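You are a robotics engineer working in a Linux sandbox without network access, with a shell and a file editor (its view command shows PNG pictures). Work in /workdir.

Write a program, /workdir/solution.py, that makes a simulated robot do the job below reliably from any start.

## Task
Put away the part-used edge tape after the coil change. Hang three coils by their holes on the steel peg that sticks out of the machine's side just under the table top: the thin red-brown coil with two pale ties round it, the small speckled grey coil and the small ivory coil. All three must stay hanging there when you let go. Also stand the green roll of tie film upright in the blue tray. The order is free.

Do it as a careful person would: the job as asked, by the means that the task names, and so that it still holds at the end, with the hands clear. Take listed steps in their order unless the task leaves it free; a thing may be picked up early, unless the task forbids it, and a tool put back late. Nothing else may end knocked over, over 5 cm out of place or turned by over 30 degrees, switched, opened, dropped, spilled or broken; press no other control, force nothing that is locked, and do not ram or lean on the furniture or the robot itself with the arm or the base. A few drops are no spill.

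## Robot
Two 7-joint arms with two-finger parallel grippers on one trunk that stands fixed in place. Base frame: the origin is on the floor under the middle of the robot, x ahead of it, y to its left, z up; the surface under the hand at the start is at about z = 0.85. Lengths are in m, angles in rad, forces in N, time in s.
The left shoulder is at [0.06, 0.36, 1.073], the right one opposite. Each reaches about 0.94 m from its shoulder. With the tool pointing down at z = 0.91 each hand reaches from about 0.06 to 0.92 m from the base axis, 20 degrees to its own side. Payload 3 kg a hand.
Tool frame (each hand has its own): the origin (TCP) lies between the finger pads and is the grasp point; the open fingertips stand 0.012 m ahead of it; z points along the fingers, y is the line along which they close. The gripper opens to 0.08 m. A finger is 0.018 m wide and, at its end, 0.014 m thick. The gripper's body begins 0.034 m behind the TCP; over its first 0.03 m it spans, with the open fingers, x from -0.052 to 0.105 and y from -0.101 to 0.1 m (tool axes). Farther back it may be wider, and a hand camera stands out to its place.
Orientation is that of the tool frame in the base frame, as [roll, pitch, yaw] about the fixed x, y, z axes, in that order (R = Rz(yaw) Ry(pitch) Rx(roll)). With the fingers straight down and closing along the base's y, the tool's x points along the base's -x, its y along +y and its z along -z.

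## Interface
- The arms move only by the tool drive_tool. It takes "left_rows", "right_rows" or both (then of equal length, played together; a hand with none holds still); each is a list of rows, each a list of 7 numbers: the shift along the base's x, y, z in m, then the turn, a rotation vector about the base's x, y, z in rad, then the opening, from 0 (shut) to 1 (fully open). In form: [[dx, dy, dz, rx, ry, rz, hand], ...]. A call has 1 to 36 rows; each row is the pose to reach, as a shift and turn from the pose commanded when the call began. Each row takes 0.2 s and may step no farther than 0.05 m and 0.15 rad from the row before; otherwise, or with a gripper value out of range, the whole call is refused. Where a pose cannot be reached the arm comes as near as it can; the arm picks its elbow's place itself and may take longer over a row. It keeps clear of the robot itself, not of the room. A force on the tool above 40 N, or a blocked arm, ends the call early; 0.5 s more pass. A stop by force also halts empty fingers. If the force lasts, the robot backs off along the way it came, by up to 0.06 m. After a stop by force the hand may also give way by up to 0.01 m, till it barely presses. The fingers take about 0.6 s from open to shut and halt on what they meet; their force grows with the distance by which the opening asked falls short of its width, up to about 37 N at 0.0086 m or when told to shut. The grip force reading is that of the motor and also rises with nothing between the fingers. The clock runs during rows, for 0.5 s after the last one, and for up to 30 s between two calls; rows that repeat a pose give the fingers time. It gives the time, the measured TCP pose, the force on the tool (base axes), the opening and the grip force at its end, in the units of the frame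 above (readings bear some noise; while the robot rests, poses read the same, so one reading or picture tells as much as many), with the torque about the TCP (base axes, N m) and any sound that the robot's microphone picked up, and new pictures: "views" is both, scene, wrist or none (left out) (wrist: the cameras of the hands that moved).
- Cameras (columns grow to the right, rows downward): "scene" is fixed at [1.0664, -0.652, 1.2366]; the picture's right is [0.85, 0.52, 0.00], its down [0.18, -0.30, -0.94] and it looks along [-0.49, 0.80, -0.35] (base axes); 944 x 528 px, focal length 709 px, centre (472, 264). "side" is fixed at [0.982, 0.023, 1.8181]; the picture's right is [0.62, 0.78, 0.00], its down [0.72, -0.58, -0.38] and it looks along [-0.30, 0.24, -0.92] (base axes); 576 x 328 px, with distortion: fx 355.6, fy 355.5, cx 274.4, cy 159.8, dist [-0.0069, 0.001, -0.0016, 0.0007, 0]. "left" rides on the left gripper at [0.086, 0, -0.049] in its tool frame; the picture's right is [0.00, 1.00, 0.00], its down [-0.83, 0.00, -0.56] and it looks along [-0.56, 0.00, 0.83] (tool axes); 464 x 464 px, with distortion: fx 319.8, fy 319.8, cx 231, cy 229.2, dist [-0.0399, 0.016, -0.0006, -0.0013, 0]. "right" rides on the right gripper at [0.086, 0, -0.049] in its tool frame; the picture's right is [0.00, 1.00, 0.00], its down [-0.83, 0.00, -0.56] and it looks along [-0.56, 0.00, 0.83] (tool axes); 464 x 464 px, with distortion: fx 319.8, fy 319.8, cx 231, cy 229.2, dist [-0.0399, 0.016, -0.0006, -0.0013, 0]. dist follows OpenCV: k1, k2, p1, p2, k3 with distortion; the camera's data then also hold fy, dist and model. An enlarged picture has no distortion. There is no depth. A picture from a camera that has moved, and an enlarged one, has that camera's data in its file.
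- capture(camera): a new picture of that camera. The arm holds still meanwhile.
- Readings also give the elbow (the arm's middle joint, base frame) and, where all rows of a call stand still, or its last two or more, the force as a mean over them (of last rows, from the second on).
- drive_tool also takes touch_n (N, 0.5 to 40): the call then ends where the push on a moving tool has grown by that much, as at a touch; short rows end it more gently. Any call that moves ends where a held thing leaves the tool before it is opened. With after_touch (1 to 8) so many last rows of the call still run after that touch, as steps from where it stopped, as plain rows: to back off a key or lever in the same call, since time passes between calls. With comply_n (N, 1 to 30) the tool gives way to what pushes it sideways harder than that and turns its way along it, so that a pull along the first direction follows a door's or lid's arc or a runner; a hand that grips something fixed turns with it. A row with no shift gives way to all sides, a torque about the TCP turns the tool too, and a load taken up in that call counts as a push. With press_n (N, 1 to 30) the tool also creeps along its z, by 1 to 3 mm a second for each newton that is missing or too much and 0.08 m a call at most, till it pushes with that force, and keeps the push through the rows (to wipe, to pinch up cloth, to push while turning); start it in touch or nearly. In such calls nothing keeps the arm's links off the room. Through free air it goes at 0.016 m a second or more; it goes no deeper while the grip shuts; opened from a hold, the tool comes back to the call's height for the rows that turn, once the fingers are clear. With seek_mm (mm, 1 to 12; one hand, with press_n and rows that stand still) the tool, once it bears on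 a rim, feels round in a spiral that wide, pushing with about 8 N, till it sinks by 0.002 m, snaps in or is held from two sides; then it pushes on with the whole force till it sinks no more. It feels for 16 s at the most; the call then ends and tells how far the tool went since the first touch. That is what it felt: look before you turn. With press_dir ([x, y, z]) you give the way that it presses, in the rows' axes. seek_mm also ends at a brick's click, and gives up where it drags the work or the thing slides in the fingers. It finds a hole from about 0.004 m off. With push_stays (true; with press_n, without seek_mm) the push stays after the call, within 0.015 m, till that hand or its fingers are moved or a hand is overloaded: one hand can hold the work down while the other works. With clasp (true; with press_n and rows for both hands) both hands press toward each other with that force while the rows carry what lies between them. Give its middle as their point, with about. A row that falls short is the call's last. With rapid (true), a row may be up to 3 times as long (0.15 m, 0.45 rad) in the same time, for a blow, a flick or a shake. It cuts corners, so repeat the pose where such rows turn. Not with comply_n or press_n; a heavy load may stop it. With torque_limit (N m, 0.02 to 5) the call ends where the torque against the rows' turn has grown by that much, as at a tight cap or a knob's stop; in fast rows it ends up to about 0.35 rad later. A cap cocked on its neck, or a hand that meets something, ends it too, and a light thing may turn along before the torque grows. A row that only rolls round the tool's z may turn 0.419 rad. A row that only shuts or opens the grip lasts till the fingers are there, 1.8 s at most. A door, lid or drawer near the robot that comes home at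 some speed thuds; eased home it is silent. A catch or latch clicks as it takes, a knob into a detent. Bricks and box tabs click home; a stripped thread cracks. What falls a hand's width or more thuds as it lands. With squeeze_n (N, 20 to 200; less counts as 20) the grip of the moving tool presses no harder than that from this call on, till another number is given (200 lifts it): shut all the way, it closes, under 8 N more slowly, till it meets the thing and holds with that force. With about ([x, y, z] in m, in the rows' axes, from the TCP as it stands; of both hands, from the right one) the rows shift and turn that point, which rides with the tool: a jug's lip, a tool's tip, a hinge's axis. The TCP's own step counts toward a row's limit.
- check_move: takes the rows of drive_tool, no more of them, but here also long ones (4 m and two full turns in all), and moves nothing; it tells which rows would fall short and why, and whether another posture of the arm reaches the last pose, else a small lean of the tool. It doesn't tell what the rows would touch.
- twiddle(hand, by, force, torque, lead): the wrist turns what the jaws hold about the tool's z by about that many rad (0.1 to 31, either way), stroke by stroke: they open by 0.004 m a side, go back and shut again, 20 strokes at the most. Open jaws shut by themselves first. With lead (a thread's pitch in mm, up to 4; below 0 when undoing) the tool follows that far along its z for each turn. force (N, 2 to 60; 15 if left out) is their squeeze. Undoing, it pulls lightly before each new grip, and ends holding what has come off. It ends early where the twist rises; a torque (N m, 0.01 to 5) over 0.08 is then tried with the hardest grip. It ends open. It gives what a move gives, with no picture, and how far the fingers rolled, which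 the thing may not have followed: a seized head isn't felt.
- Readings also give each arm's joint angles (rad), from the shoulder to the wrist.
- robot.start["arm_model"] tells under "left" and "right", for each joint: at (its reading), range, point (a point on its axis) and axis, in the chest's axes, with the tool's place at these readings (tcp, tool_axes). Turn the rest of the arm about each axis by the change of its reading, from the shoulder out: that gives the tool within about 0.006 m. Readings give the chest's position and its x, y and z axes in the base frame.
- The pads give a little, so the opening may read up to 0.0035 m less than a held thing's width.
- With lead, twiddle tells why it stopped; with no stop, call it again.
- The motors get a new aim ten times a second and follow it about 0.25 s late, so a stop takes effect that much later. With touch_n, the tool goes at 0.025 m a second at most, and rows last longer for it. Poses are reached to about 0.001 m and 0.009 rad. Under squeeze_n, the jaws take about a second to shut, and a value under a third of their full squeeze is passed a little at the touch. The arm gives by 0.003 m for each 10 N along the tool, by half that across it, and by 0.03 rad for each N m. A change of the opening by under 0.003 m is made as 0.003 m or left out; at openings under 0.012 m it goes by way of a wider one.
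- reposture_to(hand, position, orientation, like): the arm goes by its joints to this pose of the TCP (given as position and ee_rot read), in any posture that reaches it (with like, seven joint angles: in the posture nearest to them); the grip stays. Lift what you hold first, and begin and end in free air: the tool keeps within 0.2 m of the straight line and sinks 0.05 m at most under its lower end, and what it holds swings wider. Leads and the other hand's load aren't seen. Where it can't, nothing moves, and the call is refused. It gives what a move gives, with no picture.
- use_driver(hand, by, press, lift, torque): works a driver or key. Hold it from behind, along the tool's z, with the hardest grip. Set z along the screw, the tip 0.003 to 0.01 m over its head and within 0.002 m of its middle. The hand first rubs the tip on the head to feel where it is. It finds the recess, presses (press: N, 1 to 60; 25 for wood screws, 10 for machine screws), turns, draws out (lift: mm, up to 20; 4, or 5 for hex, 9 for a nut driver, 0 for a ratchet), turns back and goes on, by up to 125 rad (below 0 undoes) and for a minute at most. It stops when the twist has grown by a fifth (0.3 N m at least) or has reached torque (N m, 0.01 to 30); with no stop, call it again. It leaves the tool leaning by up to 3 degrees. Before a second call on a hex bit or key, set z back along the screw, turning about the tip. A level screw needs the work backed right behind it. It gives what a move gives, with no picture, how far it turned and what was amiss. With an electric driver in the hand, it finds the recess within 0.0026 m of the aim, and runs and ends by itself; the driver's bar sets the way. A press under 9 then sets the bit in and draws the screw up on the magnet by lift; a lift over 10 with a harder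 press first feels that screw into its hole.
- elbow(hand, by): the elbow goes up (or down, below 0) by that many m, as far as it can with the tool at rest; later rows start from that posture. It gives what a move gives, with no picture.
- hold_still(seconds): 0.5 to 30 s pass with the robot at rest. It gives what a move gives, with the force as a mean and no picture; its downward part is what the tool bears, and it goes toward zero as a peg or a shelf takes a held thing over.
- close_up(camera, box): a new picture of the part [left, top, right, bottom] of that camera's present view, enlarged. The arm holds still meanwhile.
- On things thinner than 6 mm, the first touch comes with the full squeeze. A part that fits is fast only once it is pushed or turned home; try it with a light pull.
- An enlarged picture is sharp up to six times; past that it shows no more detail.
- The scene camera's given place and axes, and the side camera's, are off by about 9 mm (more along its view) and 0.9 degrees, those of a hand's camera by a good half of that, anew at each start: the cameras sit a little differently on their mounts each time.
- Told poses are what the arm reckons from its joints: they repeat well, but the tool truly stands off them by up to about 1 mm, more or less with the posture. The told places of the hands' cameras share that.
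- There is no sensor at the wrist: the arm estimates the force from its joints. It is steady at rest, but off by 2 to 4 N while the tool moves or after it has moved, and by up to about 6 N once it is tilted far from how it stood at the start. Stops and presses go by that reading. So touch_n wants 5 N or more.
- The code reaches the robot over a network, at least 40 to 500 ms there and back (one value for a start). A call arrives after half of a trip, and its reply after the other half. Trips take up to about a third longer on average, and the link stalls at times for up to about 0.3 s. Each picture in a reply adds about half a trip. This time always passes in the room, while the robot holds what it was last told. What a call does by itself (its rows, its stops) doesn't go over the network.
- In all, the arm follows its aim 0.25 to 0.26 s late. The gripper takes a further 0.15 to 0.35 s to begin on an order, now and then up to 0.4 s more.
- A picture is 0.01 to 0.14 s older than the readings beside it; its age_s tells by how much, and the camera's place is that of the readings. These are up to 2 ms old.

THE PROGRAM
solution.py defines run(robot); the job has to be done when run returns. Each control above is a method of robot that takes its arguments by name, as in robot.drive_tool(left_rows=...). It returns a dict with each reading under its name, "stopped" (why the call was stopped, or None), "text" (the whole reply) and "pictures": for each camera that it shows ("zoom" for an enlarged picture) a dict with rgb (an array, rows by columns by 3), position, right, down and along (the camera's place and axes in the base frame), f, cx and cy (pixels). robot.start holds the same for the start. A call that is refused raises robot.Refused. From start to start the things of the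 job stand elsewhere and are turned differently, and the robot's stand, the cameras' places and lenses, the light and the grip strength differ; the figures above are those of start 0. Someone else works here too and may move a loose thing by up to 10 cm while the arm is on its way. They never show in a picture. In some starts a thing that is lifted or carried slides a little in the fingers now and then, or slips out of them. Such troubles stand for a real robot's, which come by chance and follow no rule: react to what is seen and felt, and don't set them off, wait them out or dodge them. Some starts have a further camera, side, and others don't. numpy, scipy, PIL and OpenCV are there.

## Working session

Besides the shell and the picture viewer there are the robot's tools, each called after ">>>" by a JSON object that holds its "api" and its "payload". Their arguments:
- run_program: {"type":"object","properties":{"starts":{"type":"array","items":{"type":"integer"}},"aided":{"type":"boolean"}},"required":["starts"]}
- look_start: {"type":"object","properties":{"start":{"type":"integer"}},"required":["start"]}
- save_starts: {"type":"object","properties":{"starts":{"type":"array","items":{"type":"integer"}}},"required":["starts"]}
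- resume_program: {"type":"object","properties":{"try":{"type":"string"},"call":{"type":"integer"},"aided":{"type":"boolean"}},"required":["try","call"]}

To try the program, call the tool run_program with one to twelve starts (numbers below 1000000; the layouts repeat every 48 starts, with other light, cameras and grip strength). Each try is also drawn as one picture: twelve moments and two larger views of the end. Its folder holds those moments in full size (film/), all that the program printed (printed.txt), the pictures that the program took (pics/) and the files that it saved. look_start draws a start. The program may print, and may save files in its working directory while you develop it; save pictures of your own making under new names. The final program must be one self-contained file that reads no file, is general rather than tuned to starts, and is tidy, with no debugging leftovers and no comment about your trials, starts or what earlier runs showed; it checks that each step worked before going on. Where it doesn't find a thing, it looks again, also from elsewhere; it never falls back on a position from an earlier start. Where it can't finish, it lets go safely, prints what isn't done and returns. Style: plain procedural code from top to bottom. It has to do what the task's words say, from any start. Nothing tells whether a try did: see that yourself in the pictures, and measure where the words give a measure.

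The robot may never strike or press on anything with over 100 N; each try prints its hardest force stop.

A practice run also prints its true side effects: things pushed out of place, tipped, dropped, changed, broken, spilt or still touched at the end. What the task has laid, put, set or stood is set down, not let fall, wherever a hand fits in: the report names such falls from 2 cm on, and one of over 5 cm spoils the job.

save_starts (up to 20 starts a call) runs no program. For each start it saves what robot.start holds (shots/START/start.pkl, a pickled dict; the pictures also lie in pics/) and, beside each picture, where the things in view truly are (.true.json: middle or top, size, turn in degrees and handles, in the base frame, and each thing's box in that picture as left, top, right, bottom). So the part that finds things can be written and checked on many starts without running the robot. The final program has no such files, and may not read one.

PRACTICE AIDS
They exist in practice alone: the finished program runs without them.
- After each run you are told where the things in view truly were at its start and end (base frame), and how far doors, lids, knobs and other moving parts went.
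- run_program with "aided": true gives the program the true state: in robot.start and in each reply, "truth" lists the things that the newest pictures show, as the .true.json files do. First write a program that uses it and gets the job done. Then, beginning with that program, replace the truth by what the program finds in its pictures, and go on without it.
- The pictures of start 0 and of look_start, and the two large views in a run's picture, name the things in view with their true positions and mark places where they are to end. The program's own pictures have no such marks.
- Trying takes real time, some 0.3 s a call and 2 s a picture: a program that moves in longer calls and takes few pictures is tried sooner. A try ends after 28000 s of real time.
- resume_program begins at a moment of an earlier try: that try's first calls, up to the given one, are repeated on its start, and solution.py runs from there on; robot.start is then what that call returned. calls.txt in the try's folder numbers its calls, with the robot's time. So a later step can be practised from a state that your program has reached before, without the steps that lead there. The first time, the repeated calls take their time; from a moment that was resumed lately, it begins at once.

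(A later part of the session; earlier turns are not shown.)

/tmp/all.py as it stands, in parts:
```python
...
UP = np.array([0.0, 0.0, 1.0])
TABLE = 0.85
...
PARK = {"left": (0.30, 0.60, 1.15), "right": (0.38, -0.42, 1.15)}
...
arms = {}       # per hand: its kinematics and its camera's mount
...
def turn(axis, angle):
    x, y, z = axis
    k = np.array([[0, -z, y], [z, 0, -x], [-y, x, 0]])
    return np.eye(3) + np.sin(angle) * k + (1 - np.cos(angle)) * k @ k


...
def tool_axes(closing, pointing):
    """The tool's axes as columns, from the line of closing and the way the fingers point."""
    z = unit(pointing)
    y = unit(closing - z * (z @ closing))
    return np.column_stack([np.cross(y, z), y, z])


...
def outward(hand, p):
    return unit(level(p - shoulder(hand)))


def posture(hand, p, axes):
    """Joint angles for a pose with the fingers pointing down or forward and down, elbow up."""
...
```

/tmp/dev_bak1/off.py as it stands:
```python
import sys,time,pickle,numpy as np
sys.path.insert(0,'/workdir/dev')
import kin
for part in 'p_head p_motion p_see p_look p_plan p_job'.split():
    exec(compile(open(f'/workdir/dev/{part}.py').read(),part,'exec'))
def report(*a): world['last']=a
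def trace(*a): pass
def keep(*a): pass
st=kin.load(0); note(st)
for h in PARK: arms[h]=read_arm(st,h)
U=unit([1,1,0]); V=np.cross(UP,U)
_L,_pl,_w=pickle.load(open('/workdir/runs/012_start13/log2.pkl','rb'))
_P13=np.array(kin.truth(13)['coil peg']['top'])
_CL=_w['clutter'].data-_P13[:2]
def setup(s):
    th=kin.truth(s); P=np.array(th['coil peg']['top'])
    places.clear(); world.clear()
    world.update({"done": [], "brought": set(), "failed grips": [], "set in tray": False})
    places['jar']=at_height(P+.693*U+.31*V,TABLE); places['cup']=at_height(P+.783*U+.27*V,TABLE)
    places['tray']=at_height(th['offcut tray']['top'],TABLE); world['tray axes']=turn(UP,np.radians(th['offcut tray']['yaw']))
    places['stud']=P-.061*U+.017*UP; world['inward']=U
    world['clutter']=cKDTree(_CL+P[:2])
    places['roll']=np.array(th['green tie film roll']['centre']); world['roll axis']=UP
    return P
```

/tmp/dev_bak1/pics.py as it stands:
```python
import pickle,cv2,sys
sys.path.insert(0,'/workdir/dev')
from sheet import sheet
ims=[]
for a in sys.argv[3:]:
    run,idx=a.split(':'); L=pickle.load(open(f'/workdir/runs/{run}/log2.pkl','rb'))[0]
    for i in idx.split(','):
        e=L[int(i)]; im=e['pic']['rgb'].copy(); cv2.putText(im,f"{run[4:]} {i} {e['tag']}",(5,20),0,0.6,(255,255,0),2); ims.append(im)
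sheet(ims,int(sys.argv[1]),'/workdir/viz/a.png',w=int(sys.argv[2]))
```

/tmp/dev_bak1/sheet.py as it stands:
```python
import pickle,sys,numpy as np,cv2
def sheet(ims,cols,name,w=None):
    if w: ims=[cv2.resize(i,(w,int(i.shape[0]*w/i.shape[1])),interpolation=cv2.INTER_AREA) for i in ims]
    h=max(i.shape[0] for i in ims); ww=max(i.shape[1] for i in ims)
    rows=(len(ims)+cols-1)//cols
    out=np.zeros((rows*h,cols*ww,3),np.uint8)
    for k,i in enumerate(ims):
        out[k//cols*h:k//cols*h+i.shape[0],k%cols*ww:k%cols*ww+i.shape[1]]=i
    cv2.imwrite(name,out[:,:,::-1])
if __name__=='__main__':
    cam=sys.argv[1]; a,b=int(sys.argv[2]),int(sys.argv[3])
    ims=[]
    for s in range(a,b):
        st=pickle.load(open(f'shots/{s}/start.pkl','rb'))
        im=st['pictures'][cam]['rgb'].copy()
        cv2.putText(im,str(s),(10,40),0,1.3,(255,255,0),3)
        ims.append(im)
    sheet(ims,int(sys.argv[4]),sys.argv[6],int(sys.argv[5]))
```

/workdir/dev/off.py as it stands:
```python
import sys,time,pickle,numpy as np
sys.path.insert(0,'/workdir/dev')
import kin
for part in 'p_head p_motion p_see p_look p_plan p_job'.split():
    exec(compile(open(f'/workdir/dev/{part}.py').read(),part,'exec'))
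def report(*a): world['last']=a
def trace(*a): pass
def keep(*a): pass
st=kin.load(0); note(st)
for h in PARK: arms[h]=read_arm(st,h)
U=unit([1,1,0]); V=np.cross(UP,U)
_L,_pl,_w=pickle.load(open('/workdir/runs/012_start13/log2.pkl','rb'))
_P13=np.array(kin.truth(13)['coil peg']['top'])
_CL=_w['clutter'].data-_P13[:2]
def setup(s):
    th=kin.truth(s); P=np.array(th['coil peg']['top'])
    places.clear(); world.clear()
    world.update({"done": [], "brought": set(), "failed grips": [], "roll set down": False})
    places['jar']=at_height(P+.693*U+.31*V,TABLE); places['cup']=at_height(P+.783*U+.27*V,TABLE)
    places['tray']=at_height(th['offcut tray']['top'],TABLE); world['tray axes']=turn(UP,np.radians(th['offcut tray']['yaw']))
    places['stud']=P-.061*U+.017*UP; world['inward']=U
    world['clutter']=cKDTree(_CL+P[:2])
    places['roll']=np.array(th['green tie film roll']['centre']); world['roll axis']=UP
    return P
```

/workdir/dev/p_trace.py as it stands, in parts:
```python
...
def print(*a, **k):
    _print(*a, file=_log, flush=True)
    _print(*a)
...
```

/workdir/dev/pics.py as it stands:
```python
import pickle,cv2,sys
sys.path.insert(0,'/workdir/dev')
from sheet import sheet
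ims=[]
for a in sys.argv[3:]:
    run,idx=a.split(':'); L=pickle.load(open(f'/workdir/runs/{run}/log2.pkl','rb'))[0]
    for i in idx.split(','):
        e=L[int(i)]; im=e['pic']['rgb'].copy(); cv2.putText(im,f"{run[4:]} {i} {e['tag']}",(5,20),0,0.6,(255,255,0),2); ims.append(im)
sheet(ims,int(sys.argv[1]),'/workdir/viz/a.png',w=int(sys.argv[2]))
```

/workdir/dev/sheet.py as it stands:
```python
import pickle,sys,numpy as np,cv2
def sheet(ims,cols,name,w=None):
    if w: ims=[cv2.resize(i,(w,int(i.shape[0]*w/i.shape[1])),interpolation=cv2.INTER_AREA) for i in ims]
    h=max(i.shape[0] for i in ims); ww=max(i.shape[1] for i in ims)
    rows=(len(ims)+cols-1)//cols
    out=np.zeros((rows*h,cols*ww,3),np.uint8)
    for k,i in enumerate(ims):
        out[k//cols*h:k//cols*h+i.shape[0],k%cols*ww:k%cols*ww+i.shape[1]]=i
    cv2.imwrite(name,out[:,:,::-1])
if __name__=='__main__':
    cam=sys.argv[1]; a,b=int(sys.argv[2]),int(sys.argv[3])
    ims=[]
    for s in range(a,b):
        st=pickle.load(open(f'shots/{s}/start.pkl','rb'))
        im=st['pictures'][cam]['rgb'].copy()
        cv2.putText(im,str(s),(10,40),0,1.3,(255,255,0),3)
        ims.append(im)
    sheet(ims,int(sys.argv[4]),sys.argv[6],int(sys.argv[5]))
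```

>>> {"api": "run_program", "payload": {"starts": [112,68,70,71,72,73,75,76,77,78,79,81], "aided": true}}

```text
start 112: the program ran to its end; ended at 344 s after 144 calls; force stops 0; side effects: none; picture: runs/021_start112/film.png
truly, at the start (base frame, m): red-brown tape coil middle [0.552, 0.099, 0.861], turned -135.0 degrees; coil peg top [0.578, -0.2, 0.757], turned -45.0 degrees; small grey tape coil middle [0.771, -0.095, 0.859], turned 140.0 degrees; small ivory tape coil middle [0.856, 0.149, 0.866], turned -135.0 degrees; green tie film roll middle [0.74, 0.47, 0.886], turned -167.0 degrees; offcut tray top [0.716, 0.28, 0.854], turned 54.0 degrees; tape offcut middle [0.691, 0.313, 0.854], turned 54.0 degrees; blue offcut tray middle [0.716, 0.28, 0.872], turned 54.0 degrees; tape offcut middle [0.705, 0.289, 0.854], turned 54.0 degrees; tape offcut middle [0.731, 0.28, 0.854], turned 54.0 degrees; tape offcut middle [0.745, 0.256, 0.854], turned 54.0 degrees
truly, at the end (base frame, m): red-brown tape coil middle [0.582, -0.196, 0.658], turned -45.0 degrees; coil peg top [0.578, -0.2, 0.757], turned -45.0 degrees; small grey tape coil middle [0.602, -0.176, 0.679], turned -53.0 degrees; small ivory tape coil middle [0.559, -0.219, 0.693], turned -75.0 degrees; green tie film roll middle [0.714, 0.281, 0.891], turned -167.0 degrees; offcut tray top [0.716, 0.28, 0.854], turned 54.0 degrees
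setback in stand_roll roll: it isn't where and as it was thought to be
t 344, 26 pictures

start 68: the program ran to its end; ended at 342 s after 150 calls; force stops 0; side effects: none; picture: runs/021_start68/film.png
truly, at the start (base frame, m): red-brown tape coil middle [0.501, 0.032, 0.861], turned -136.0 degrees; coil peg top [0.507, -0.271, 0.757], turned -45.0 degrees; small grey tape coil middle [0.67, -0.199, 0.859], turned 100.0 degrees; small ivory tape coil middle [0.785, 0.078, 0.866], turned -135.0 degrees; green tie film roll middle [0.864, 0.2, 0.886], turned 129.0 degrees; offcut tray top [0.578, 0.274, 0.854], turned -45.0 degrees; tape offcut middle [0.549, 0.249, 0.854], turned -45.0 degrees; blue offcut tray middle [0.578, 0.274, 0.872], turned -45.0 degrees; tape offcut middle [0.575, 0.258, 0.854], turned -45.0 degrees; tape offcut middle [0.588, 0.283, 0.854], turned -45.0 degrees; tape offcut middle [0.614, 0.293, 0.854], turned -45.0 degrees; lid middle [0.778, 0.439, 0.974], turned 135.0 degrees; glue pellet jar middle [0.778, 0.439, 0.914], turned 135.0 degrees
truly, at the end (base frame, m): red-brown tape coil middle [0.515, -0.262, 0.658], turned -44.0 degrees; coil peg top [0.507, -0.271, 0.757], turned -45.0 degrees; small grey tape coil middle [0.538, -0.239, 0.678], turned -52.0 degrees; small ivory tape coil middle [0.489, -0.289, 0.693], turned -44.0 degrees; green tie film roll middle [0.589, 0.277, 0.891], turned 122.0 degrees; offcut tray top [0.578, 0.274, 0.854], turned -45.0 degrees
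truly, parts that move: orange tape tip turns from -60 (shut) to 60 (open) degrees: -0 at the start, -0 to -0 on the way, -0 at the end; loose tape end turns from -60 (shut) to 60 (open) degrees: -0 at the start, -0 to -0 on the way, -0 at the end
setback in hang_coil grey: it is no longer where it was
setback in hang_coil grey: it slipped out of the fingers
setback in hang_coil red: it slipped out of the fingers
t 342, 27 pictures

start 70: the program ran to its end; ended at 427 s after 160 calls; force stops 0; side effects: none; picture: runs/021_start70/film.png
truly, at the start (base frame, m): red-brown tape coil middle [0.481, 0.311, 0.861], turned -135.0 degrees; coil peg top [0.507, 0.012, 0.757], turned -45.0 degrees; small grey tape coil middle [0.686, 0.149, 0.859], turned -135.0 degrees; small ivory tape coil middle [0.793, 0.349, 0.866], turned 61.0 degrees; green tie film roll middle [0.958, 0.405, 0.886], turned -64.0 degrees; offcut tray top [0.65, 0.54, 0.854], turned 105.0 degrees; tape offcut middle [0.609, 0.542, 0.854], turned 105.0 degrees; tape offcut middle [0.637, 0.538, 0.854], turned 105.0 degrees; blue offcut tray middle [0.65, 0.54, 0.872], turned 105.0 degrees; tape offcut middle [0.66, 0.553, 0.854], turned 105.0 degrees; tape offcut middle [0.688, 0.548, 0.854], turned 105.0 degrees; lid middle [0.778, 0.721, 0.974], turned 135.0 degrees
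truly, at the end (base frame, m): red-brown tape coil middle [0.514, 0.019, 0.658], turned -46.0 degrees; coil peg top [0.507, 0.012, 0.757], turned -45.0 degrees; small grey tape coil middle [0.537, 0.042, 0.678], turned -44.0 degrees; small ivory tape coil middle [0.491, -0.003, 0.692], turned 135.0 degrees; green tie film roll middle [0.649, 0.543, 0.891], turned -64.0 degrees; offcut tray top [0.65, 0.54, 0.854], turned 105.0 degrees; tape offcut middle [0.609, 0.542, 0.854], turned 105.0 degrees
setback in hang_coil grey: the grip failed
setback in hang_coil ivory: it slipped out of the fingers
t 427, 28 pictures

start 71: the program ran to its end; ended at 317 s after 137 calls; force stops 0; side effects: none; picture: runs/021_start71/film.png
truly, at the start (base frame, m): red-brown tape coil middle [0.503, 0.281, 0.861], turned -52.0 degrees; coil peg top [0.507, 0.012, 0.757], turned -45.0 degrees; small grey tape coil middle [0.72, 0.082, 0.859], turned 148.0 degrees; small ivory tape coil middle [0.786, 0.382, 0.866], turned 148.0 degrees; green tie film roll middle [0.7, 0.516, 0.886], turned 171.0 degrees; offcut tray top [0.589, 0.589, 0.854], turned -134.0 degrees; tape offcut middle [0.574, 0.591, 0.854], turned -135.0 degrees; blue offcut tray middle [0.589, 0.589, 0.872], turned -134.0 degrees; tape offcut middle [0.564, 0.617, 0.854], turned -135.0 degrees; tape offcut middle [0.608, 0.552, 0.854], turned -135.0 degrees; tape offcut middle [0.598, 0.579, 0.854], turned -135.0 degrees; hard felt pad middle [0.863, 0.184, 0.862], turned -55.0 degrees; part label middle [0.905, -0.042, 0.868], turned -135.0 degrees; oak drawer panel middle [0.905, -0.042, 0.859], turned -135.0 degrees
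truly, at the end (base frame, m): red-brown tape coil middle [0.516, 0.021, 0.658], turned -26.0 degrees; coil peg top [0.507, 0.012, 0.757], turned -45.0 degrees; small grey tape coil middle [0.536, 0.04, 0.677], turned -57.0 degrees; small ivory tape coil middle [0.489, -0.006, 0.693], turned 141.0 degrees; green tie film roll middle [0.589, 0.59, 0.891], turned 171.0 degrees; offcut tray top [0.589, 0.589, 0.854], turned -134.0 degrees; tape offcut middle [0.564, 0.617, 0.854], turned -134.0 degrees; tape offcut middle [0.574, 0.591, 0.854], turned -135.0 degrees; blue offcut tray middle [0.589, 0.589, 0.872], turned -134.0 degrees; tape offcut middle [0.598, 0.579, 0.854], turned -135.0 degrees; tape offcut middle [0.608, 0.552, 0.854], turned -135.0 degrees
truly, parts that move: orange tape tip turns from -60 (shut) to 60 (open) degrees: -0 at the start, -0 to -0 on the way, -0 at the end
t 317, 24 pictures

start 72: the program ran to its end; ended at 355 s after 136 calls; force stops 0; side effects: none; picture: runs/021_start72/film.png
truly, at the start (base frame, m): red-brown tape coil middle [0.518, 0.32, 0.861], turned 146.0 degrees; coil peg top [0.578, 0.012, 0.757], turned -45.0 degrees; small grey tape coil middle [0.756, 0.076, 0.859], turned -85.0 degrees; small ivory tape coil middle [0.858, 0.371, 0.866], turned 61.0 degrees; green tie film roll middle [0.864, 0.601, 0.886], turned 130.0 degrees; offcut tray top [0.708, 0.599, 0.854], turned 131.0 degrees; tape offcut middle [0.67, 0.583, 0.854], turned 131.0 degrees; tape offcut middle [0.696, 0.591, 0.854], turned 131.0 degrees; blue offcut tray middle [0.708, 0.599, 0.872], turned 131.0 degrees; tape offcut middle [0.711, 0.614, 0.854], turned 131.0 degrees; tape offcut middle [0.738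, 0.622, 0.854], turned 131.0 degrees
truly, at the end (base frame, m): red-brown tape coil middle [0.583, 0.019, 0.657], turned -160.0 degrees; coil peg top [0.578, 0.012, 0.757], turned -45.0 degrees; small grey tape coil middle [0.603, 0.038, 0.679], turned -38.0 degrees; small ivory tape coil middle [0.56, -0.005, 0.692], turned 134.0 degrees; green tie film roll middle [0.706, 0.6, 0.891], turned 130.0 degrees; offcut tray top [0.708, 0.599, 0.854], turned 131.0 degrees
truly, parts that move: edge cleaner spray bottle trigger turns from 0 (shut) to 20 (open) degrees: -0 at the start, -0 to -0 on the way, -0 at the end
t 354, 24 pictures

start 73: the program ran to its end; ended at 392 s after 166 calls; force stops 0; side effects: none; picture: runs/021_start73/film.png
truly, at the start (base frame, m): red-brown tape coil middle [0.554, 0.297, 0.861], turned 140.0 degrees; coil peg top [0.578, 0.012, 0.757], turned -45.0 degrees; small grey tape coil middle [0.771, 0.067, 0.859], turned 36.0 degrees; small ivory tape coil middle [0.865, 0.33, 0.866], turned -137.0 degrees; green tie film roll middle [0.938, 0.497, 0.886], turned 132.0 degrees; offcut tray top [0.688, 0.589, 0.854], turned 22.0 degrees
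truly, at the end (base frame, m): red-brown tape coil middle [0.6, 0.035, 0.656], turned 162.0 degrees; coil peg top [0.578, 0.012, 0.757], turned -45.0 degrees; small grey tape coil middle [0.582, 0.017, 0.681], turned 134.0 degrees; small ivory tape coil middle [0.559, -0.007, 0.693], turned -47.0 degrees; green tie film roll middle [0.688, 0.59, 0.891], turned 96.0 degrees; offcut tray top [0.688, 0.589, 0.854], turned 22.0 degrees
truly, parts that move: orange tape tip turns from -60 (shut) to 60 (open) degrees: -0 at the start, -0 to -0 on the way, -0 at the end
setback in locate_peg: the right hand can't reach a place it needs
t 392, 31 pictures

start 75: the program ran to its end; ended at 352 s after 140 calls; force stops 0; side effects: none; picture: runs/021_start75/film.png
truly, at the start (base frame, m): red-brown tape coil middle [0.443, 0.065, 0.861], turned 35.0 degrees; coil peg top [0.507, -0.271, 0.757], turned -45.0 degrees; small grey tape coil middle [0.651, -0.118, 0.859], turned -136.0 degrees; small ivory tape coil middle [0.796, 0.051, 0.866], turned -40.0 degrees; green tie film roll middle [0.84, 0.341, 0.886], turned -126.0 degrees; offcut tray top [0.658, 0.32, 0.854], turned 60.0 degrees; blue offcut tray middle [0.658, 0.32, 0.872], turned 60.0 degrees; tape offcut middle [0.646, 0.328, 0.854], turned 60.0 degrees; tape offcut middle [0.63, 0.35, 0.854], turned 60.0 degrees; tape offcut middle [0.689, 0.299, 0.854], turned 60.0 degrees; tape offcut middle [0.673, 0.321, 0.854], turned 60.0 degrees; lid middle [0.778, 0.439, 0.974], turned 135.0 degrees; glue pellet jar middle [0.778, 0.439, 0.914], turned 135.0 degrees; hard felt pad middle [0.863, -0.099, 0.862], turned -55.0 degrees
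truly, at the end (base frame, m): red-brown tape coil middle [0.514, -0.264, 0.658], turned 134.0 degrees; coil peg top [0.507, -0.271, 0.757], turned -45.0 degrees; small grey tape coil middle [0.538, -0.24, 0.678], turned -42.0 degrees; small ivory tape coil middle [0.488, -0.288, 0.692], turned 122.0 degrees; green tie film roll middle [0.659, 0.318, 0.891], turned -127.0 degrees; offcut tray top [0.658, 0.32, 0.854], turned 60.0 degrees
truly, parts that move: edge cleaner spray bottle trigger turns from 0 (shut) to 20 (open) degrees: -0 at the start, -0 to -0 on the way, -0 at the end
setback in hang_coil grey: the grip failed
setback in hang_coil red: it slipped out of the fingers
t 351, 25 pictures

start 76: the program ran to its end; ended at 274 s after 112 calls; force stops 0; side effects: none; picture: runs/021_start76/film.png
truly, at the start (base frame, m): red-brown tape coil middle [0.422, 0.299, 0.861], turned 46.0 degrees; coil peg top [0.436, 0.012, 0.757], turned -45.0 degrees; small grey tape coil middle [0.628, 0.028, 0.859], turned 33.0 degrees; small ivory tape coil middle [0.714, 0.361, 0.866], turned -135.0 degrees; green tie film roll middle [0.745, 0.619, 0.886], turned 167.0 degrees; offcut tray top [0.555, 0.588, 0.854], turned -119.0 degrees; part label middle [0.834, -0.042, 0.868], turned -135.0 degrees; oak drawer panel middle [0.834, -0.042, 0.859], turned -135.0 degrees; hard felt pad middle [0.792, 0.184, 0.862], turned -55.0 degrees; tape offcut middle [0.54, 0.586, 0.854], turned -119.0 degrees; blue offcut tray middle [0.555, 0.588, 0.872], turned -119.0 degrees; tape offcut middle [0.523, 0.608, 0.854], turned -119.0 degrees; tape offcut middle [0.583, 0.557, 0.854], turned -119.0 degrees; tape offcut middle [0.567, 0.58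, 0.854], turned -119.0 degrees; shelf label middle [0.914, 0.201, 0.868], turned -132.0 degrees; orange tape tip middle [0.9, -0.238, 0.861], turned to -0.0 degrees (shut -60.0, open 60.0)
truly, at the end (base frame, m): red-brown tape coil middle [0.421, 0.301, 0.861], turned 46.0 degrees; coil peg top [0.436, 0.012, 0.757], turned -45.0 degrees; small grey tape coil middle [0.462, 0.038, 0.679], turned 133.0 degrees; small ivory tape coil middle [0.442, 0.016, 0.69], turned -48.0 degrees; green tie film roll middle [0.548, 0.586, 0.891], turned 100.0 degrees; offcut tray top [0.555, 0.588, 0.854], turned -119.0 degrees; tape offcut middle [0.523, 0.608, 0.854], turned -119.0 degrees; tape offcut middle [0.54, 0.586, 0.854], turned -119.0 degrees; blue offcut tray middle [0.555, 0.588, 0.872], turned -119.0 degrees; tape offcut middle [0.567, 0.58, 0.854], turned -119.0 degrees; tape offcut middle [0.583, 0.557, 0.854], turned -119.0 degrees
truly, parts that move: orange tape tip turns from -60 (shut) to 60 (open) degrees: -0 at the start, -0 to -0 on the way, -0 at the end; loose tape end turns from -60 (shut) to 60 (open) degrees: -0 at the start, -0 to -0 on the way, -0 at the end; edge cleaner spray bottle trigger turns from 0 (shut) to 20 (open) degrees: -0 at the start, -0 to -0 on the way, -0 at the end
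setback in hang_coil red: the left hand can't reach a place it needs
setback in hang_coil red: the left hand can't reach a place it needs
setback in hang_coil red: the left hand can't reach a place it needs
setback in hang_coil red: the left hand can't reach a place it needs
setback in hang_coil red: the left hand can't reach a place it needs
not done: the red coil doesn't hang on the peg
t 274, 21 pictures

start 77: the program ran to its end; ended at 323 s after 137 calls; force stops 0; side effects: none; picture: runs/021_start77/film.png
truly, at the start (base frame, m): red-brown tape coil middle [0.526, 0.417, 0.861], turned -52.0 degrees; coil peg top [0.578, 0.083, 0.757], turned -45.0 degrees; small grey tape coil middle [0.738, 0.158, 0.859], turned 100.0 degrees; small ivory tape coil middle [0.904, 0.441, 0.866], turned 40.0 degrees; green tie film roll middle [0.759, 0.737, 0.886], turned -76.0 degrees; offcut tray top [0.658, 0.625, 0.854], turned -56.0 degrees; tape offcut middle [0.625, 0.606, 0.854], turned -56.0 degrees; tape offcut middle [0.652, 0.61, 0.854], turned -56.0 degrees; blue offcut tray middle [0.658, 0.625, 0.872], turned -56.0 degrees; tape offcut middle [0.67, 0.632, 0.854], turned -56.0 degrees; tape offcut middle [0.697, 0.636, 0.854], turned -56.0 degrees
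truly, at the end (base frame, m): red-brown tape coil middle [0.584, 0.086, 0.657], turned -33.0 degrees; coil peg top [0.578, 0.083, 0.757], turned -45.0 degrees; small grey tape coil middle [0.603, 0.107, 0.679], turned 141.0 degrees; small ivory tape coil middle [0.56, 0.065, 0.693], turned 132.0 degrees; green tie film roll middle [0.659, 0.627, 0.891], turned -76.0 degrees; offcut tray top [0.658, 0.625, 0.854], turned -56.0 degrees; tape offcut middle [0.625, 0.606, 0.854], turned -56.0 degrees
truly, parts that move: orange tape tip turns from -60 (shut) to 60 (open) degrees: -0 at the start, -0 to -0 on the way, -0 at the end; edge cleaner spray bottle trigger turns from 0 (shut) to 20 (open) degrees: -0 at the start, -0 to -0 on the way, -0 at the end
t 323, 24 pictures

start 78: the program ran to its end; ended at 369 s after 148 calls; force stops 0; side effects: none; picture: runs/021_start78/film.png
truly, at the start (base frame, m): red-brown tape coil middle [0.441, 0.26, 0.861], turned -152.0 degrees; coil peg top [0.507, -0.059, 0.757], turned -45.0 degrees; small grey tape coil middle [0.683, -0.004, 0.859], turned 93.0 degrees; small ivory tape coil middle [0.808, 0.324, 0.866], turned -102.0 degrees; green tie film roll middle [0.89, 0.491, 0.886], turned -69.0 degrees; offcut tray top [0.643, 0.446, 0.854], turned -131.0 degrees; tape offcut middle [0.627, 0.448, 0.854], turned -131.0 degrees; tape offcut middle [0.616, 0.473, 0.854], turned -131.0 degrees; blue offcut tray middle [0.643, 0.446, 0.872], turned -131.0 degrees; tape offcut middle [0.653, 0.436, 0.854], turned -131.0 degrees; tape offcut middle [0.664, 0.411, 0.854], turned -131.0 degrees
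truly, at the end (base frame, m): red-brown tape coil middle [0.513, -0.053, 0.658], turned -49.0 degrees; coil peg top [0.507, -0.059, 0.757], turned -45.0 degrees; small grey tape coil middle [0.536, -0.03, 0.679], turned 142.0 degrees; small ivory tape coil middle [0.488, -0.078, 0.693], turned -49.0 degrees; green tie film roll middle [0.643, 0.447, 0.891], turned -69.0 degrees; offcut tray top [0.643, 0.446, 0.854], turned -131.0 degrees
truly, parts that move: orange tape tip turns from -60 (shut) to 60 (open) degrees: -0 at the start, -0 to -0 on the way, -0 at the end; edge cleaner spray bottle trigger turns from 0 (shut) to 20 (open) degrees: -0 at the start, -0 to -0 on the way, -0 at the end
setback in hang_coil red: it slipped out of the fingers
t 369, 26 pictures

start 79: the program ran to its end; ended at 386 s after 159 calls; force stops 0; side effects: none; picture: runs/021_start79/film.png
truly, at the start (base frame, m): red-brown tape coil middle [0.481, 0.311, 0.861], turned -135.0 degrees; coil peg top [0.507, 0.012, 0.757], turned -45.0 degrees; small grey tape coil middle [0.703, 0.05, 0.859], turned -114.0 degrees; small ivory tape coil middle [0.784, 0.346, 0.866], turned 145.0 degrees; green tie film roll middle [0.943, 0.413, 0.886], turned -75.0 degrees; offcut tray top [0.682, 0.55, 0.854], turned -108.0 degrees; tape offcut middle [0.647, 0.564, 0.854], turned -108.0 degrees; tape offcut middle [0.667, 0.545, 0.854], turned -108.0 degrees; blue offcut tray middle [0.682, 0.55, 0.872], turned -108.0 degrees; tape offcut middle [0.695, 0.544, 0.854], turned -108.0 degrees; tape offcut middle [0.716, 0.526, 0.854], turned -108.0 degrees; part label middle [0.905, -0.042, 0.868], turned -135.0 degrees; oak drawer panel middle [0.905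, -0.042, 0.859], turned -135.0 degrees
truly, at the end (base frame, m): red-brown tape coil middle [0.514, 0.019, 0.658], turned -46.0 degrees; coil peg top [0.507, 0.012, 0.757], turned -45.0 degrees; small grey tape coil middle [0.536, 0.041, 0.679], turned -42.0 degrees; small ivory tape coil middle [0.489, -0.006, 0.693], turned 142.0 degrees; green tie film roll middle [0.681, 0.552, 0.891], turned -90.0 degrees; offcut tray top [0.682, 0.55, 0.854], turned -108.0 degrees
truly, parts that move: orange tape tip turns from -60 (shut) to 60 (open) degrees: -0 at the start, -0 to -0 on the way, -0 at the end; loose tape end turns from -60 (shut) to 60 (open) degrees: -0 at the start, -0 to -0 on the way, -0 at the end
setback in hang_coil ivory: the grip failed
setback in hang_coil ivory: it slipped out of the fingers
t 386, 28 pictures

start 81: the program ran to its end; ended at 379 s after 158 calls; force stops 0; side effects: none; picture: runs/021_start81/film.png
truly, at the start (base frame, m): red-brown tape coil middle [0.552, 0.24, 0.861], turned -135.0 degrees; coil peg top [0.578, -0.059, 0.757], turned -45.0 degrees; small grey tape coil middle [0.729, 0.025, 0.859], turned -170.0 degrees; small ivory tape coil middle [0.851, 0.296, 0.866], turned -118.0 degrees; green tie film roll middle [0.892, 0.545, 0.886], turned 139.0 degrees; offcut tray top [0.677, 0.464, 0.854], turned 86.0 degrees; blue offcut tray middle [0.677, 0.464, 0.872], turned 86.0 degrees; tape offcut middle [0.639, 0.48, 0.854], turned 86.0 degrees; tape offcut middle [0.664, 0.466, 0.854], turned 86.0 degrees; tape offcut middle [0.691, 0.472, 0.854], turned 86.0 degrees; tape offcut middle [0.715, 0.458, 0.854], turned 86.0 degrees; lid middle [0.849, 0.651, 0.974], turned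 135.0 degrees; glue pellet jar middle [0.849, 0.651, 0.914], turned 135.0 degrees
truly, at the end (base frame, m): red-brown tape coil middle [0.588, -0.048, 0.658], turned -46.0 degrees; coil peg top [0.578, -0.059, 0.757], turned -45.0 degrees; small grey tape coil middle [0.608, -0.029, 0.678], turned -46.0 degrees; small ivory tape coil middle [0.561, -0.076, 0.693], turned -52.0 degrees; green tie film roll middle [0.675, 0.464, 0.891], turned 101.0 degrees; offcut tray top [0.677, 0.464, 0.854], turned 86.0 degrees
truly, parts that move: edge cleaner spray bottle trigger turns from 0 (shut) to 20 (open) degrees: -0 at the start, -0 to -0 on the way, -0 at the end
setback in hang_coil ivory: it is no longer where it was
setback in hang_coil ivory: it slipped out of the fingers
t 379, 28 pictures
```

```bash
cd /workdir && echo "--76"; grep -n -B6 -m1 "can't reach" runs/021_start76/trace.txt | cut -c1-170; echo "--73"; grep -n -B14 -m1 "can't reach" runs/021_start73/trace.txt | cut -c1-170; for s in 70 75 79; do echo "--$s"; grep -B8 -A12 -m1 "grip failed" runs/021_start$s/trace.txt | grep -v "rise\|park" | cut -c1-170; done; echo --112; grep -B8 -A8 "isn't where" runs/021_start112/trace.txt | cut -c1-150
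```

```text
--76
116-PIC 17 hangs right
117-SEE hanging ivory 0.427 0.002 0.690 0.27 err -15 -14 0
118-  r t216 hang_coil>hangs p 0.313 -0.167 0.887 e 1.3/0.005 q -0.02 -0.10 0.48 2.71 0.57 1.02 -1.48 F -2 0 1 w 0.0797 g0  
119-  r t220 hang_coil>hangs p 0.348 -0.143 1.000 e 0.6/0.005 q 0.14 -0.55 0.53 2.75 0.34 0.92 -1.95 F -1 -0 -0 w 0.0797 g0  
120-  r t222 hangs>rise p 0.349 -0.143 1.060 e 0.6/0.008 q 0.15 -0.64 0.46 2.65 0.30 1.10 -1.95 F -2 -1 -1 w 0.0797 g0  
121-  r t225 park>travel p 0.380 -0.420 1.150 e 0.3/0.001 q -0.18 -0.75 -0.00 2.54 -0.00 1.35 -0.18 F 1 1 -1 w 0.0797 g0  
122:setback in hang_coil red: the left hand can't reach a place it needs
--73
35-SEE coil red 0.553 0.296 0.850 0.36 err -1 -1 -11
36-SEE roll roll 0.947 0.500 0.886 inf err 9 3 0
37-  r t43 look>travel p 0.578 0.199 1.072 e 0.4/0.004 q 0.80 0.79 0.05 0.88 -0.04 1.46 -0.99 F -2 -1 1 w 0.0801 g0  
38-PIC 7 calibrate right
39-SEE coil red 0.554 0.296 0.850 0.36 err -0 -1 -11
40-SEE shift right 0.000 -0.000 0.003 0.00 
41-  r t47 look>travel p 0.399 -0.100 1.295 e 0.6/0.006 q 0.63 -0.38 0.02 1.89 0.01 1.63 0.65 F 0 -2 1 w 0.0801 g0  
42-PIC 8 locate_peg right
43-SEE rod peg 0.617 0.052 0.757 0.97 err 56 1 0
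44-SEE coil grey 0.773 0.068 0.850 0.40 err 2 1 -9
45-  r t54 look>travel p 0.640 0.037 0.901 e 0.3/0.004 q 0.60 0.66 0.00 1.55 0.00 0.93 -2.52 F -0 -1 -1 w 0.0801 g0  
46-PIC 9 locate_peg right
47-  r t56 look>travel p 0.630 0.064 0.900 e 0.8/0.003 q 0.58 0.68 0.07 1.51 -0.05 0.95 -3.26 F -1 -0 1 w 0.0801 g0  
48-PIC 10 locate_peg right
49:setback in locate_peg: the right hand can't reach a place it needs
--70
  r t64 approach>travel p 0.618 0.094 1.060 e 0.5/0.004 q 0.65 0.57 0.05 1.28 -0.03 1.29 -1.55 F -0 0 -0 w 0.0800 g0  
  r t66 take_coil>approach p 0.620 0.096 0.934 e 0.6/0.003 q 0.66 0.68 0.03 1.43 -0.02 1.03 -1.55 F -1 -0 -0 w 0.0521 g0  
PIC 11 approach right
SEE coil grey 0.684 0.149 0.850 0.46 err -2 -0 -9
  r t71 take>feel p 0.619 0.095 0.865 e 0.7/0.003 q 0.65 0.77 0.04 1.46 -0.04 0.91 -1.55 F 1 0 1 w 0.0521 g0  
  r t73 take>set_fingers p 0.618 0.095 0.864 e 0.7/0.003 q 0.65 0.77 0.04 1.46 -0.04 0.91 -1.55 F 1 0 -1 w 0.0000 g24  
  r t75 take>set_fingers p 0.618 0.095 0.864 e 0.6/0.003 q 0.65 0.77 0.04 1.46 -0.04 0.91 -1.55 F 1 0 -1 w 0.0521 g0  
  r t77 take_coil>take p 0.620 0.096 0.934 e 0.3/0.003 q 0.65 0.68 0.05 1.43 -0.04 1.03 -1.55 F 1 -1 -3 w 0.0521 g0  
setback in hang_coil grey: the grip failed
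  r t82 look>travel p 0.608 0.086 1.072 e 0.3/0.005 q 0.69 0.51 -0.01 1.35 0.00 1.28 -0.01 F 1 -0 -1 w 0.0521 g0  
  r t84 look>set_fingers p 0.608 0.086 1.072 e 0.6/0.005 q 0.69 0.51 -0.01 1.35 0.00 1.28 -0.01 F 1 0 -0 w 0.0800 g0  
PIC 12 locate_coil right
SEE coil grey 0.638 0.096 0.850 0.42 err -0 0 -9
SEE roll roll 0.959 0.408 0.886 0.22 err 1 3 0
  r t89 approach>travel p 0.571 0.044 1.060 e 0.7/0.002 q 0.66 0.32 0.01 1.66 -0.00 1.15 -1.57 F 0 0 -2 w 0.0800 g0  
  r t91 take_coil>approach p 0.571 0.044 0.934 e 0.6/0.002 q 0.65 0.46 0.02 1.80 -0.01 0.89 -1.56 F -0 -0 -2 w 0.0521 g0  
PIC 13 approach right
SEE coil grey 0.638 0.096 0.850 0.44 err -0 0 -9
  r t96 take>feel p 0.571 0.043 0.864 e 0.1/0.002 q 0.67 0.57 -0.00 1.82 0.00 0.75 -1.57 F -0 -3 -0 w 0.0521 g0  
  r t98 take>set_fingers p 0.571 0.043 0.864 e 0.2/0.001 q 0.67 0.57 -0.00 1.82 0.00 0.75 -1.57 F -0 -2 -1 w 0.0175 g33  
--75
  r t53 approach>travel p 0.572 -0.150 1.060 e 0.6/0.006 q 0.29 0.03 0.10 2.06 -0.01 1.06 -1.56 F -1 0 0 w 0.0801 g0  
  r t55 take_coil>approach p 0.573 -0.149 0.934 e 0.4/0.004 q 0.39 0.20 0.00 2.19 0.00 0.75 -1.57 F 0 -1 2 w 0.0521 g0  
PIC 10 approach right
SEE coil grey 0.651 -0.116 0.850 0.47 err -0 2 -9
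  r t60 take>feel p 0.572 -0.148 0.864 e 0.3/0.004 q 0.38 0.34 0.01 2.21 -0.00 0.59 -1.57 F 0 0 1 w 0.0521 g0  
  r t62 take>set_fingers p 0.572 -0.148 0.864 e 0.3/0.004 q 0.38 0.34 0.01 2.21 -0.00 0.59 -1.57 F 0 0 1 w 0.0000 g23  
  r t63 take>set_fingers p 0.572 -0.148 0.864 e 0.3/0.004 q 0.38 0.34 0.01 2.21 -0.00 0.59 -1.57 F 0 0 1 w 0.0518 g0  
  r t65 take_coil>take p 0.573 -0.149 0.934 e 0.4/0.004 q 0.38 0.20 0.02 2.19 -0.00 0.75 -1.57 F -1 -1 -0 w 0.0518 g0  
setback in hang_coil grey: the grip failed
  r t70 look>travel p 0.558 -0.155 1.072 e 0.4/0.005 q 0.35 -0.03 0.04 2.10 0.01 1.07 -0.01 F 0 -0 1 w 0.0518 g0  
  r t71 look>set_fingers p 0.558 -0.155 1.072 e 0.1/0.004 q 0.35 -0.03 0.04 2.10 0.01 1.07 -0.01 F 1 -0 2 w 0.0798 g0  
PIC 11 locate_coil right
SEE coil grey 0.717 -0.182 0.850 0.45 err 1 1 -9
SEE coil ivory 0.794 0.054 0.850 0.32 err -2 3 -16
  r t76 approach>travel p 0.636 -0.204 1.059 e 0.8/0.006 q 0.24 0.15 0.02 1.90 -0.01 1.09 -1.57 F -1 -0 0 w 0.0798 g0  
  r t78 take_coil>approach p 0.635 -0.204 0.934 e 0.5/0.004 q 0.24 0.31 0.03 2.03 -0.02 0.80 -1.56 F -1 0 1 w 0.0518 g0  
PIC 12 approach right
SEE coil grey 0.715 -0.181 0.850 0.47 err -1 2 -9
  r t82 take>feel p 0.633 -0.204 0.864 e 0.6/0.004 q 0.27 0.43 0.00 2.06 -0.00 0.66 -1.57 F -0 -1 2 w 0.0518 g0  
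  r t84 take>set_fingers p 0.633 -0.204 0.864 e 0.5/0.004 q 0.27 0.43 0.00 2.05 -0.00 0.66 -1.57 F 1 -1 0 w 0.0188 g31  
--79
  r t235 approach>travel p 0.517 0.109 1.060 e 0.8/0.003 q 0.79 0.34 0.01 1.64 -0.00 1.16 -1.57 F 0 -0 3 w 0.0796 g0  
  r t237 take_coil>approach p 0.518 0.109 0.939 e 1.0/0.004 q 0.78 0.46 0.02 1.78 -0.02 0.90 -1.56 F -2 1 3 w 0.0517 g0  
PIC 19 approach right
SEE coil ivory 0.573 0.164 0.850 0.35 err 2 1 -16
  r t241 take>feel p 0.520 0.108 0.869 e 1.1/0.004 q 0.79 0.58 0.00 1.79 -0.01 0.78 -1.57 F 0 -1 2 w 0.0517 g0  
  r t243 take>set_fingers p 0.520 0.108 0.869 e 1.1/0.004 q 0.79 0.58 0.00 1.79 -0.01 0.78 -1.57 F 0 -1 2 w 0.0000 g18  
  r t244 take>set_fingers p 0.520 0.108 0.869 e 1.1/0.004 q 0.79 0.58 0.00 1.79 -0.01 0.78 -1.57 F 0 -1 2 w 0.0524 g0  
  r t246 take_coil>take p 0.517 0.110 0.939 e 0.4/0.004 q 0.78 0.46 0.02 1.77 -0.01 0.90 -1.56 F 0 1 2 w 0.0524 g0  
setback in hang_coil ivory: the grip failed
  r t252 look>travel p 0.502 0.093 1.071 e 0.8/0.002 q 0.82 0.26 -0.03 1.73 0.01 1.16 -0.01 F 1 -1 2 w 0.0524 g0  
  r t254 look>set_fingers p 0.502 0.093 1.071 e 0.8/0.002 q 0.82 0.26 -0.03 1.73 0.01 1.16 -0.01 F 1 -1 2 w 0.0799 g0  
PIC 20 locate_coil right
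SEE coil ivory 0.627 0.199 0.850 0.34 err -1 2 -16
SEE roll roll 0.952 0.419 0.886 0.11 err 9 6 0
  r t258 approach>travel p 0.573 0.146 1.059 e 1.0/0.003 q 0.78 0.57 -0.01 1.28 0.01 1.29 -1.57 F 1 -1 2 w 0.0799 g0  
  r t259 take_coil>approach p 0.573 0.146 0.939 e 0.6/0.004 q 0.79 0.67 -0.02 1.44 0.02 1.03 -1.58 F 2 1 2 w 0.0520 g0  
PIC 21 approach right
SEE coil ivory 0.630 0.198 0.850 0.35 err 2 1 -16
  r t264 take>feel p 0.576 0.145 0.869 e 0.5/0.004 q 0.78 0.76 -0.01 1.46 0.01 0.92 -1.58 F 0 2 0 w 0.0520 g0  
  r t266 take>set_fingers p 0.576 0.145 0.869 e 0.5/0.004 q 0.78 0.76 -0.01 1.46 0.01 0.92 -1.58 F 0 1 2 w 0.0167 g25  
--112
SEE jar jar 0.849 0.512 0.850 0.05 
SEE cup cup 0.942 0.549 0.850 0.53 
SEE plan roll 0.000 0.000 0.021 0.000 0.046 6.000 0.000 0.000 0.000 1.000 1.000 0.00 
  l t296 approach>travel p 0.740 0.474 1.060 e 0.2/0.002 q -0.13 0.45 -0.05 1.47 0.02 1.22 0.08 F 1 0 -1 w 0.0798 g0  
  l t297 stand_roll>approach p 0.740 0.473 0.977 e 0.5/0.002 q -0.16 0.52 -0.01 1.58 0.01 1.04 0.09 F 1 -1 -1 w 0.0798 g0  
PIC 22 approach left
SEE roll roll 0.697 0.424 0.886 0.08 err 1 -0 0
SEE core core 11.456 0.00 
setback in stand_roll roll: it isn't where and as it was thought to be
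  l t299 recover>rise p 0.739 0.474 1.060 e 0.7/0.002 q -0.16 0.45 -0.01 1.47 0.01 1.22 0.09 F 0 -1 -5 w 0.0798 g0  
  l t304 look>travel p 0.663 0.353 1.242 e 0.3/0.004 q 0.04 -0.18 -0.03 2.06 -0.01 0.67 -3.13 F 1 -1 -1 w 0.0798 g0  
PIC 23 locate_roll left
SEE tray tray 0.715 0.281 0.850 0.09 err -1 1 -4
SEE roll roll 0.676 0.406 0.886 0.07 err -1 3 0
SEE core core 10.918 0.00 
SEE jar jar 0.849 0.512 0.850 0.06 
SEE cup cup 0.942 0.550 0.850 0.47 
```

```bash
cd /workdir && cat > /tmp/t10.py <<'EOF'
exec(open('/workdir/dev/off.py').read())
for h in PARK: print(h,arms[h]['low'].round(2),arms[h]['high'].round(2))
def poses(hand,target,distance,heading,from_above=False):
    arm,out=arms[hand],outward(hand,target)
    if from_above: axes = tool_axes(np.cross(heading, UP), -arm["view"][0] * heading - arm["view"][2] * UP)
    else: axes = tool_axes(np.cross(UP, heading), -UP)
    p = target - axes @ (arm["camera"] + distance * arm["view"])
    return [(back,p-back*out,axes) for back in (0, 0.03, 0.06, -0.04, 0.1, -0.08, 0.15, 0.2, 0.3)]
def first(hand,*a):
    for back,p,axes in poses(hand,*a):
        if posture(hand,p,axes) is not None: return '%3d'%(100*back)
    return '  X'
for hand,dist,sw in (('left',.33,0),('left',.48,.6),('right',.33,0),('right',.48,.6)):
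    print(hand,dist,sw)
    for y in np.arange(.6,-.35,-.1):
        print('%5.1f'%y,' '.join(first(hand,np.array([x,y,TABLE]),dist,turn(UP,sw)@outward(hand,np.array([x,y,0]))) for x in np.arange(.3,1.05,.06)))
print('peg')
for x in (.43,.51,.58):
    for y in (-.27,-.2,-.13,-.06,.01,.08):
        t=np.array([x,y,.77])-.04*U
        print(x,y,[first('right',t+e*U,.22,turn(UP,s)@U) for e in (0,.1) for s in (-.8,0,.8)])
EOF
python3 /tmp/t10.py; grep -h "SEE rod" runs/02*/trace.txt runs/016*/trace.txt | awk '{print $7,$9,$10}' | tr '\n' ';'
```

```text
left [-2.86 -1.73 -2.86  0.1  -2.86 -0.58 -3.65] [2.86 1.73 2.86 3.04 2.86 3.12 2.08]
right [-2.86 -1.73 -2.86  0.1  -2.86 -0.58 -3.65] [2.86 1.73 2.86 3.04 2.86 3.12 2.08]
left 0.33 0
  0.6   0   0   0   0   0   0   0   0   0   0   0   6  15
  0.5  -4   0   0   0   0   0   0   0   0   0   0   6  10
  0.4  -8  -4   0   0   0   0   0   0   0   0   0   3  10
  0.3  -8   0   0   0   0   0   0   0   0   0   0   3  10
  0.2  -4   0   0   0   0   0   0   0   0   0   0   6  10
  0.1   0   0   0   0   0   0   0   0   0   0   3  10  15
  0.0   0   0   0   0   0   0   0   0   0   0   6  10  15
 -0.1   0   0   0   0   0   0   0   0   0   3  10  15  20
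 -0.2   0   0   0   0   0   0   0   0   6  10  15  20  30
 -0.3   0   0   0   0   0   0   3   6  15  15  20  30  30
left 0.48 0.6
  0.6   0   0   0   0   0   0   0   0   0   0   3  10  15
  0.5   0   0   0   0   0   0   0   0   0   0   0   6  10
  0.4   0   0   0   0   0   0   0   0   0   0   0   6  10
  0.3   0   0   0   0   0   0   0   0   0   0   0   6  10
  0.2   0   0   0   0   0   0   0   0   0   0   0   6  15
  0.1   0   0   0   0   0   0   0   0   0   0   3  10  15
  0.0   0   0   0   0   0   0   0   0   0   0   6  10  20
 -0.1   0   0   0   0   0   0   0   0   0   6  10  15  20
 -0.2   0   0   0   0   0   0   0   0   6  10  15  20  30
 -0.3   0   0   0   0   0   0   3  10  15  20  20  30  30
right 0.33 0
  0.6  15  15  15  20  20  30  30  30   X   X   X   X   X
  0.5   3   6   6  10  15  15  20  30  30  30   X   X   X
  0.4   0   0   0   0   3   6  10  15  20  30  30   X   X
  0.3   0   0   0   0   0   0   3   6  10  15  20  30  30
  0.2   0   0   0   0   0   0   0   0   6  10  15  20  30
  0.1   0   0   0   0   0   0   0   0   0   3  10  15  20
  0.0   0   0   0   0   0   0   0   0   0   0   6  10  15
 -0.1   0   0   0   0   0   0   0   0   0   0   3   6  15
 -0.2  -4   0   0   0   0   0   0   0   0   0   0   6  10
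 -0.3  -8  -4   0   0   0   0   0   0   0   0   0   3  10
right 0.48 0.6
  0.6  15  15  20  20  30  30  30  30   X   X   X   X   X
  0.5   3   6  10  10  15  15  20  30  30  30   X   X   X
  0.4   0   0   0   0   3  10  10  15  20  30  30   X   X
  0.3   0   0   0   0   0   0   3  10  15  15  20  30  30
  0.2   0   0   0   0   0   0   0   0   6  10  15  20  30
  0.1   0   0   0   0   0   0   0   0   0   6  10  15  20
  0.0   0   0   0   0   0   0   0   0   0   0   6  10  20
 -0.1   0   0   0   0   0   0   0   0   0   0   3  10  15
 -0.2   0   0   0   0   0   0   0   0   0   0   0   6  15
 -0.3   0   0   0   0   0   0   0   0   0   0   0   6  10
peg
0.43 -0.27 [' -4', ' -4', '  0', '  0', '  0', '  0']
0.43 -0.2 ['  0', '  0', '  0', '  0', '  0', '  0']
0.43 -0.13 ['  0', '  0', '  0', '  0', '  0', '  0']
0.43 -0.06 ['  0', '  0', '  0', '  0', '  0', '  0']
0.43 0.01 ['  0', '  0', '  0', '  0', '  0', '  0']
0.43 0.08 ['  0', '  0', '  0', '  0', '  0', '  0']
0.51 -0.27 ['  0', '  0', '  0', '  0', '  0', '  0']
0.51 -0.2 ['  0', '  0', '  0', '  0', '  0', '  0']
0.51 -0.13 ['  0', '  0', '  0', '  0', '  0', '  0']
0.51 -0.06 ['  0', '  0', '  0', '  0', '  0', '  0']
0.51 0.01 ['  0', '  0', '  0', '  0', '  0', '  0']
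0.51 0.08 ['  0', '  0', '  0', '  0', '  0', '  0']
0.58 -0.27 ['  0', '  0', '  0', '  0', '  0', '  0']
0.58 -0.2 ['  0', '  0', '  0', '  0', '  0', '  0']
0.58 -0.13 ['  0', '  0', '  0', '  0', '  0', '  0']
0.58 -0.06 ['  0', '  0', '  0', '  0', '  0', '  0']
0.58 0.01 ['  0', '  0', '  0', '  0', '  0', '  0']
0.58 0.08 ['  0', '  0', '  0', '  0', '  0', '  0']
1.00 -50 4;1.00 -55 -2;0.99 -65 -4;0.98 -63 -1;0.99 -60 -2;0.97 56 1;0.99 -65 -3;1.00 -55 -2;0.97 -62 -1;0.97 -60 -0;0.98 -64 -4;0.96 -59 -6;0.97 -60 -4;1.00 -66 -3;0.99 -67 1;0.98 -61 4;0.97 -66 3;1.00 -61 -3;0.97 -62 -3;1.00 -62 -5;0.97 -67 1;0.97 -45 3;0.99 -50 1;1.00 -53 5;1.00 -52 -5;
```

```bash
cd /workdir && grep -n "red\|PIC" runs/021_start76/trace.txt | head -40 | cut -c1-100; python3 dev/pics.py 3 400 021_start73:8,9,10 021_start76:4,6,7
```

```text
3:PIC 0 survey right
5:SEE coil red 1.005 -0.420 0.850 0.29 err 583 -719 -11
8:PIC 1 survey left
9:SEE coil red 0.431 0.300 0.850 0.48 err 9 1 -11
15:PIC 2 calibrate left
16:SEE coil red 0.425 0.292 0.850 0.32 err 3 -7 -11
18:PIC 3 calibrate left
19:SEE coil red 0.426 0.304 0.850 0.35 err 4 5 -11
25:PIC 4 calibrate right
28:PIC 5 calibrate right
32:PIC 6 locate_peg right
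35:SEE coil red 1.004 -0.419 0.850 0.30 err 582 -718 -11
37:PIC 7 locate_peg right
39:PIC 8 locate_peg right
41:PIC 9 locate_peg right
45:PIC 10 locate_coil right
49:PIC 11 approach right
68:PIC 12 hangs right
75:PIC 13 locate_coil left
80:PIC 14 approach left
92:PIC 15 locate_coil right
97:PIC 16 approach right
116:PIC 17 hangs right
122:setback in hang_coil red: the left hand can't reach a place it needs
123:setback in hang_coil red: the left hand can't reach a place it needs
124:setback in hang_coil red: the left hand can't reach a place it needs
125:setback in hang_coil red: the left hand can't reach a place it needs
126:setback in hang_coil red: the left hand can't reach a place it needs
129:PIC 18 locate_roll left
138:PIC 19 approach left
155:PIC 20 locate_roll left
162:not done: the red coil doesn't hang on the peg
```

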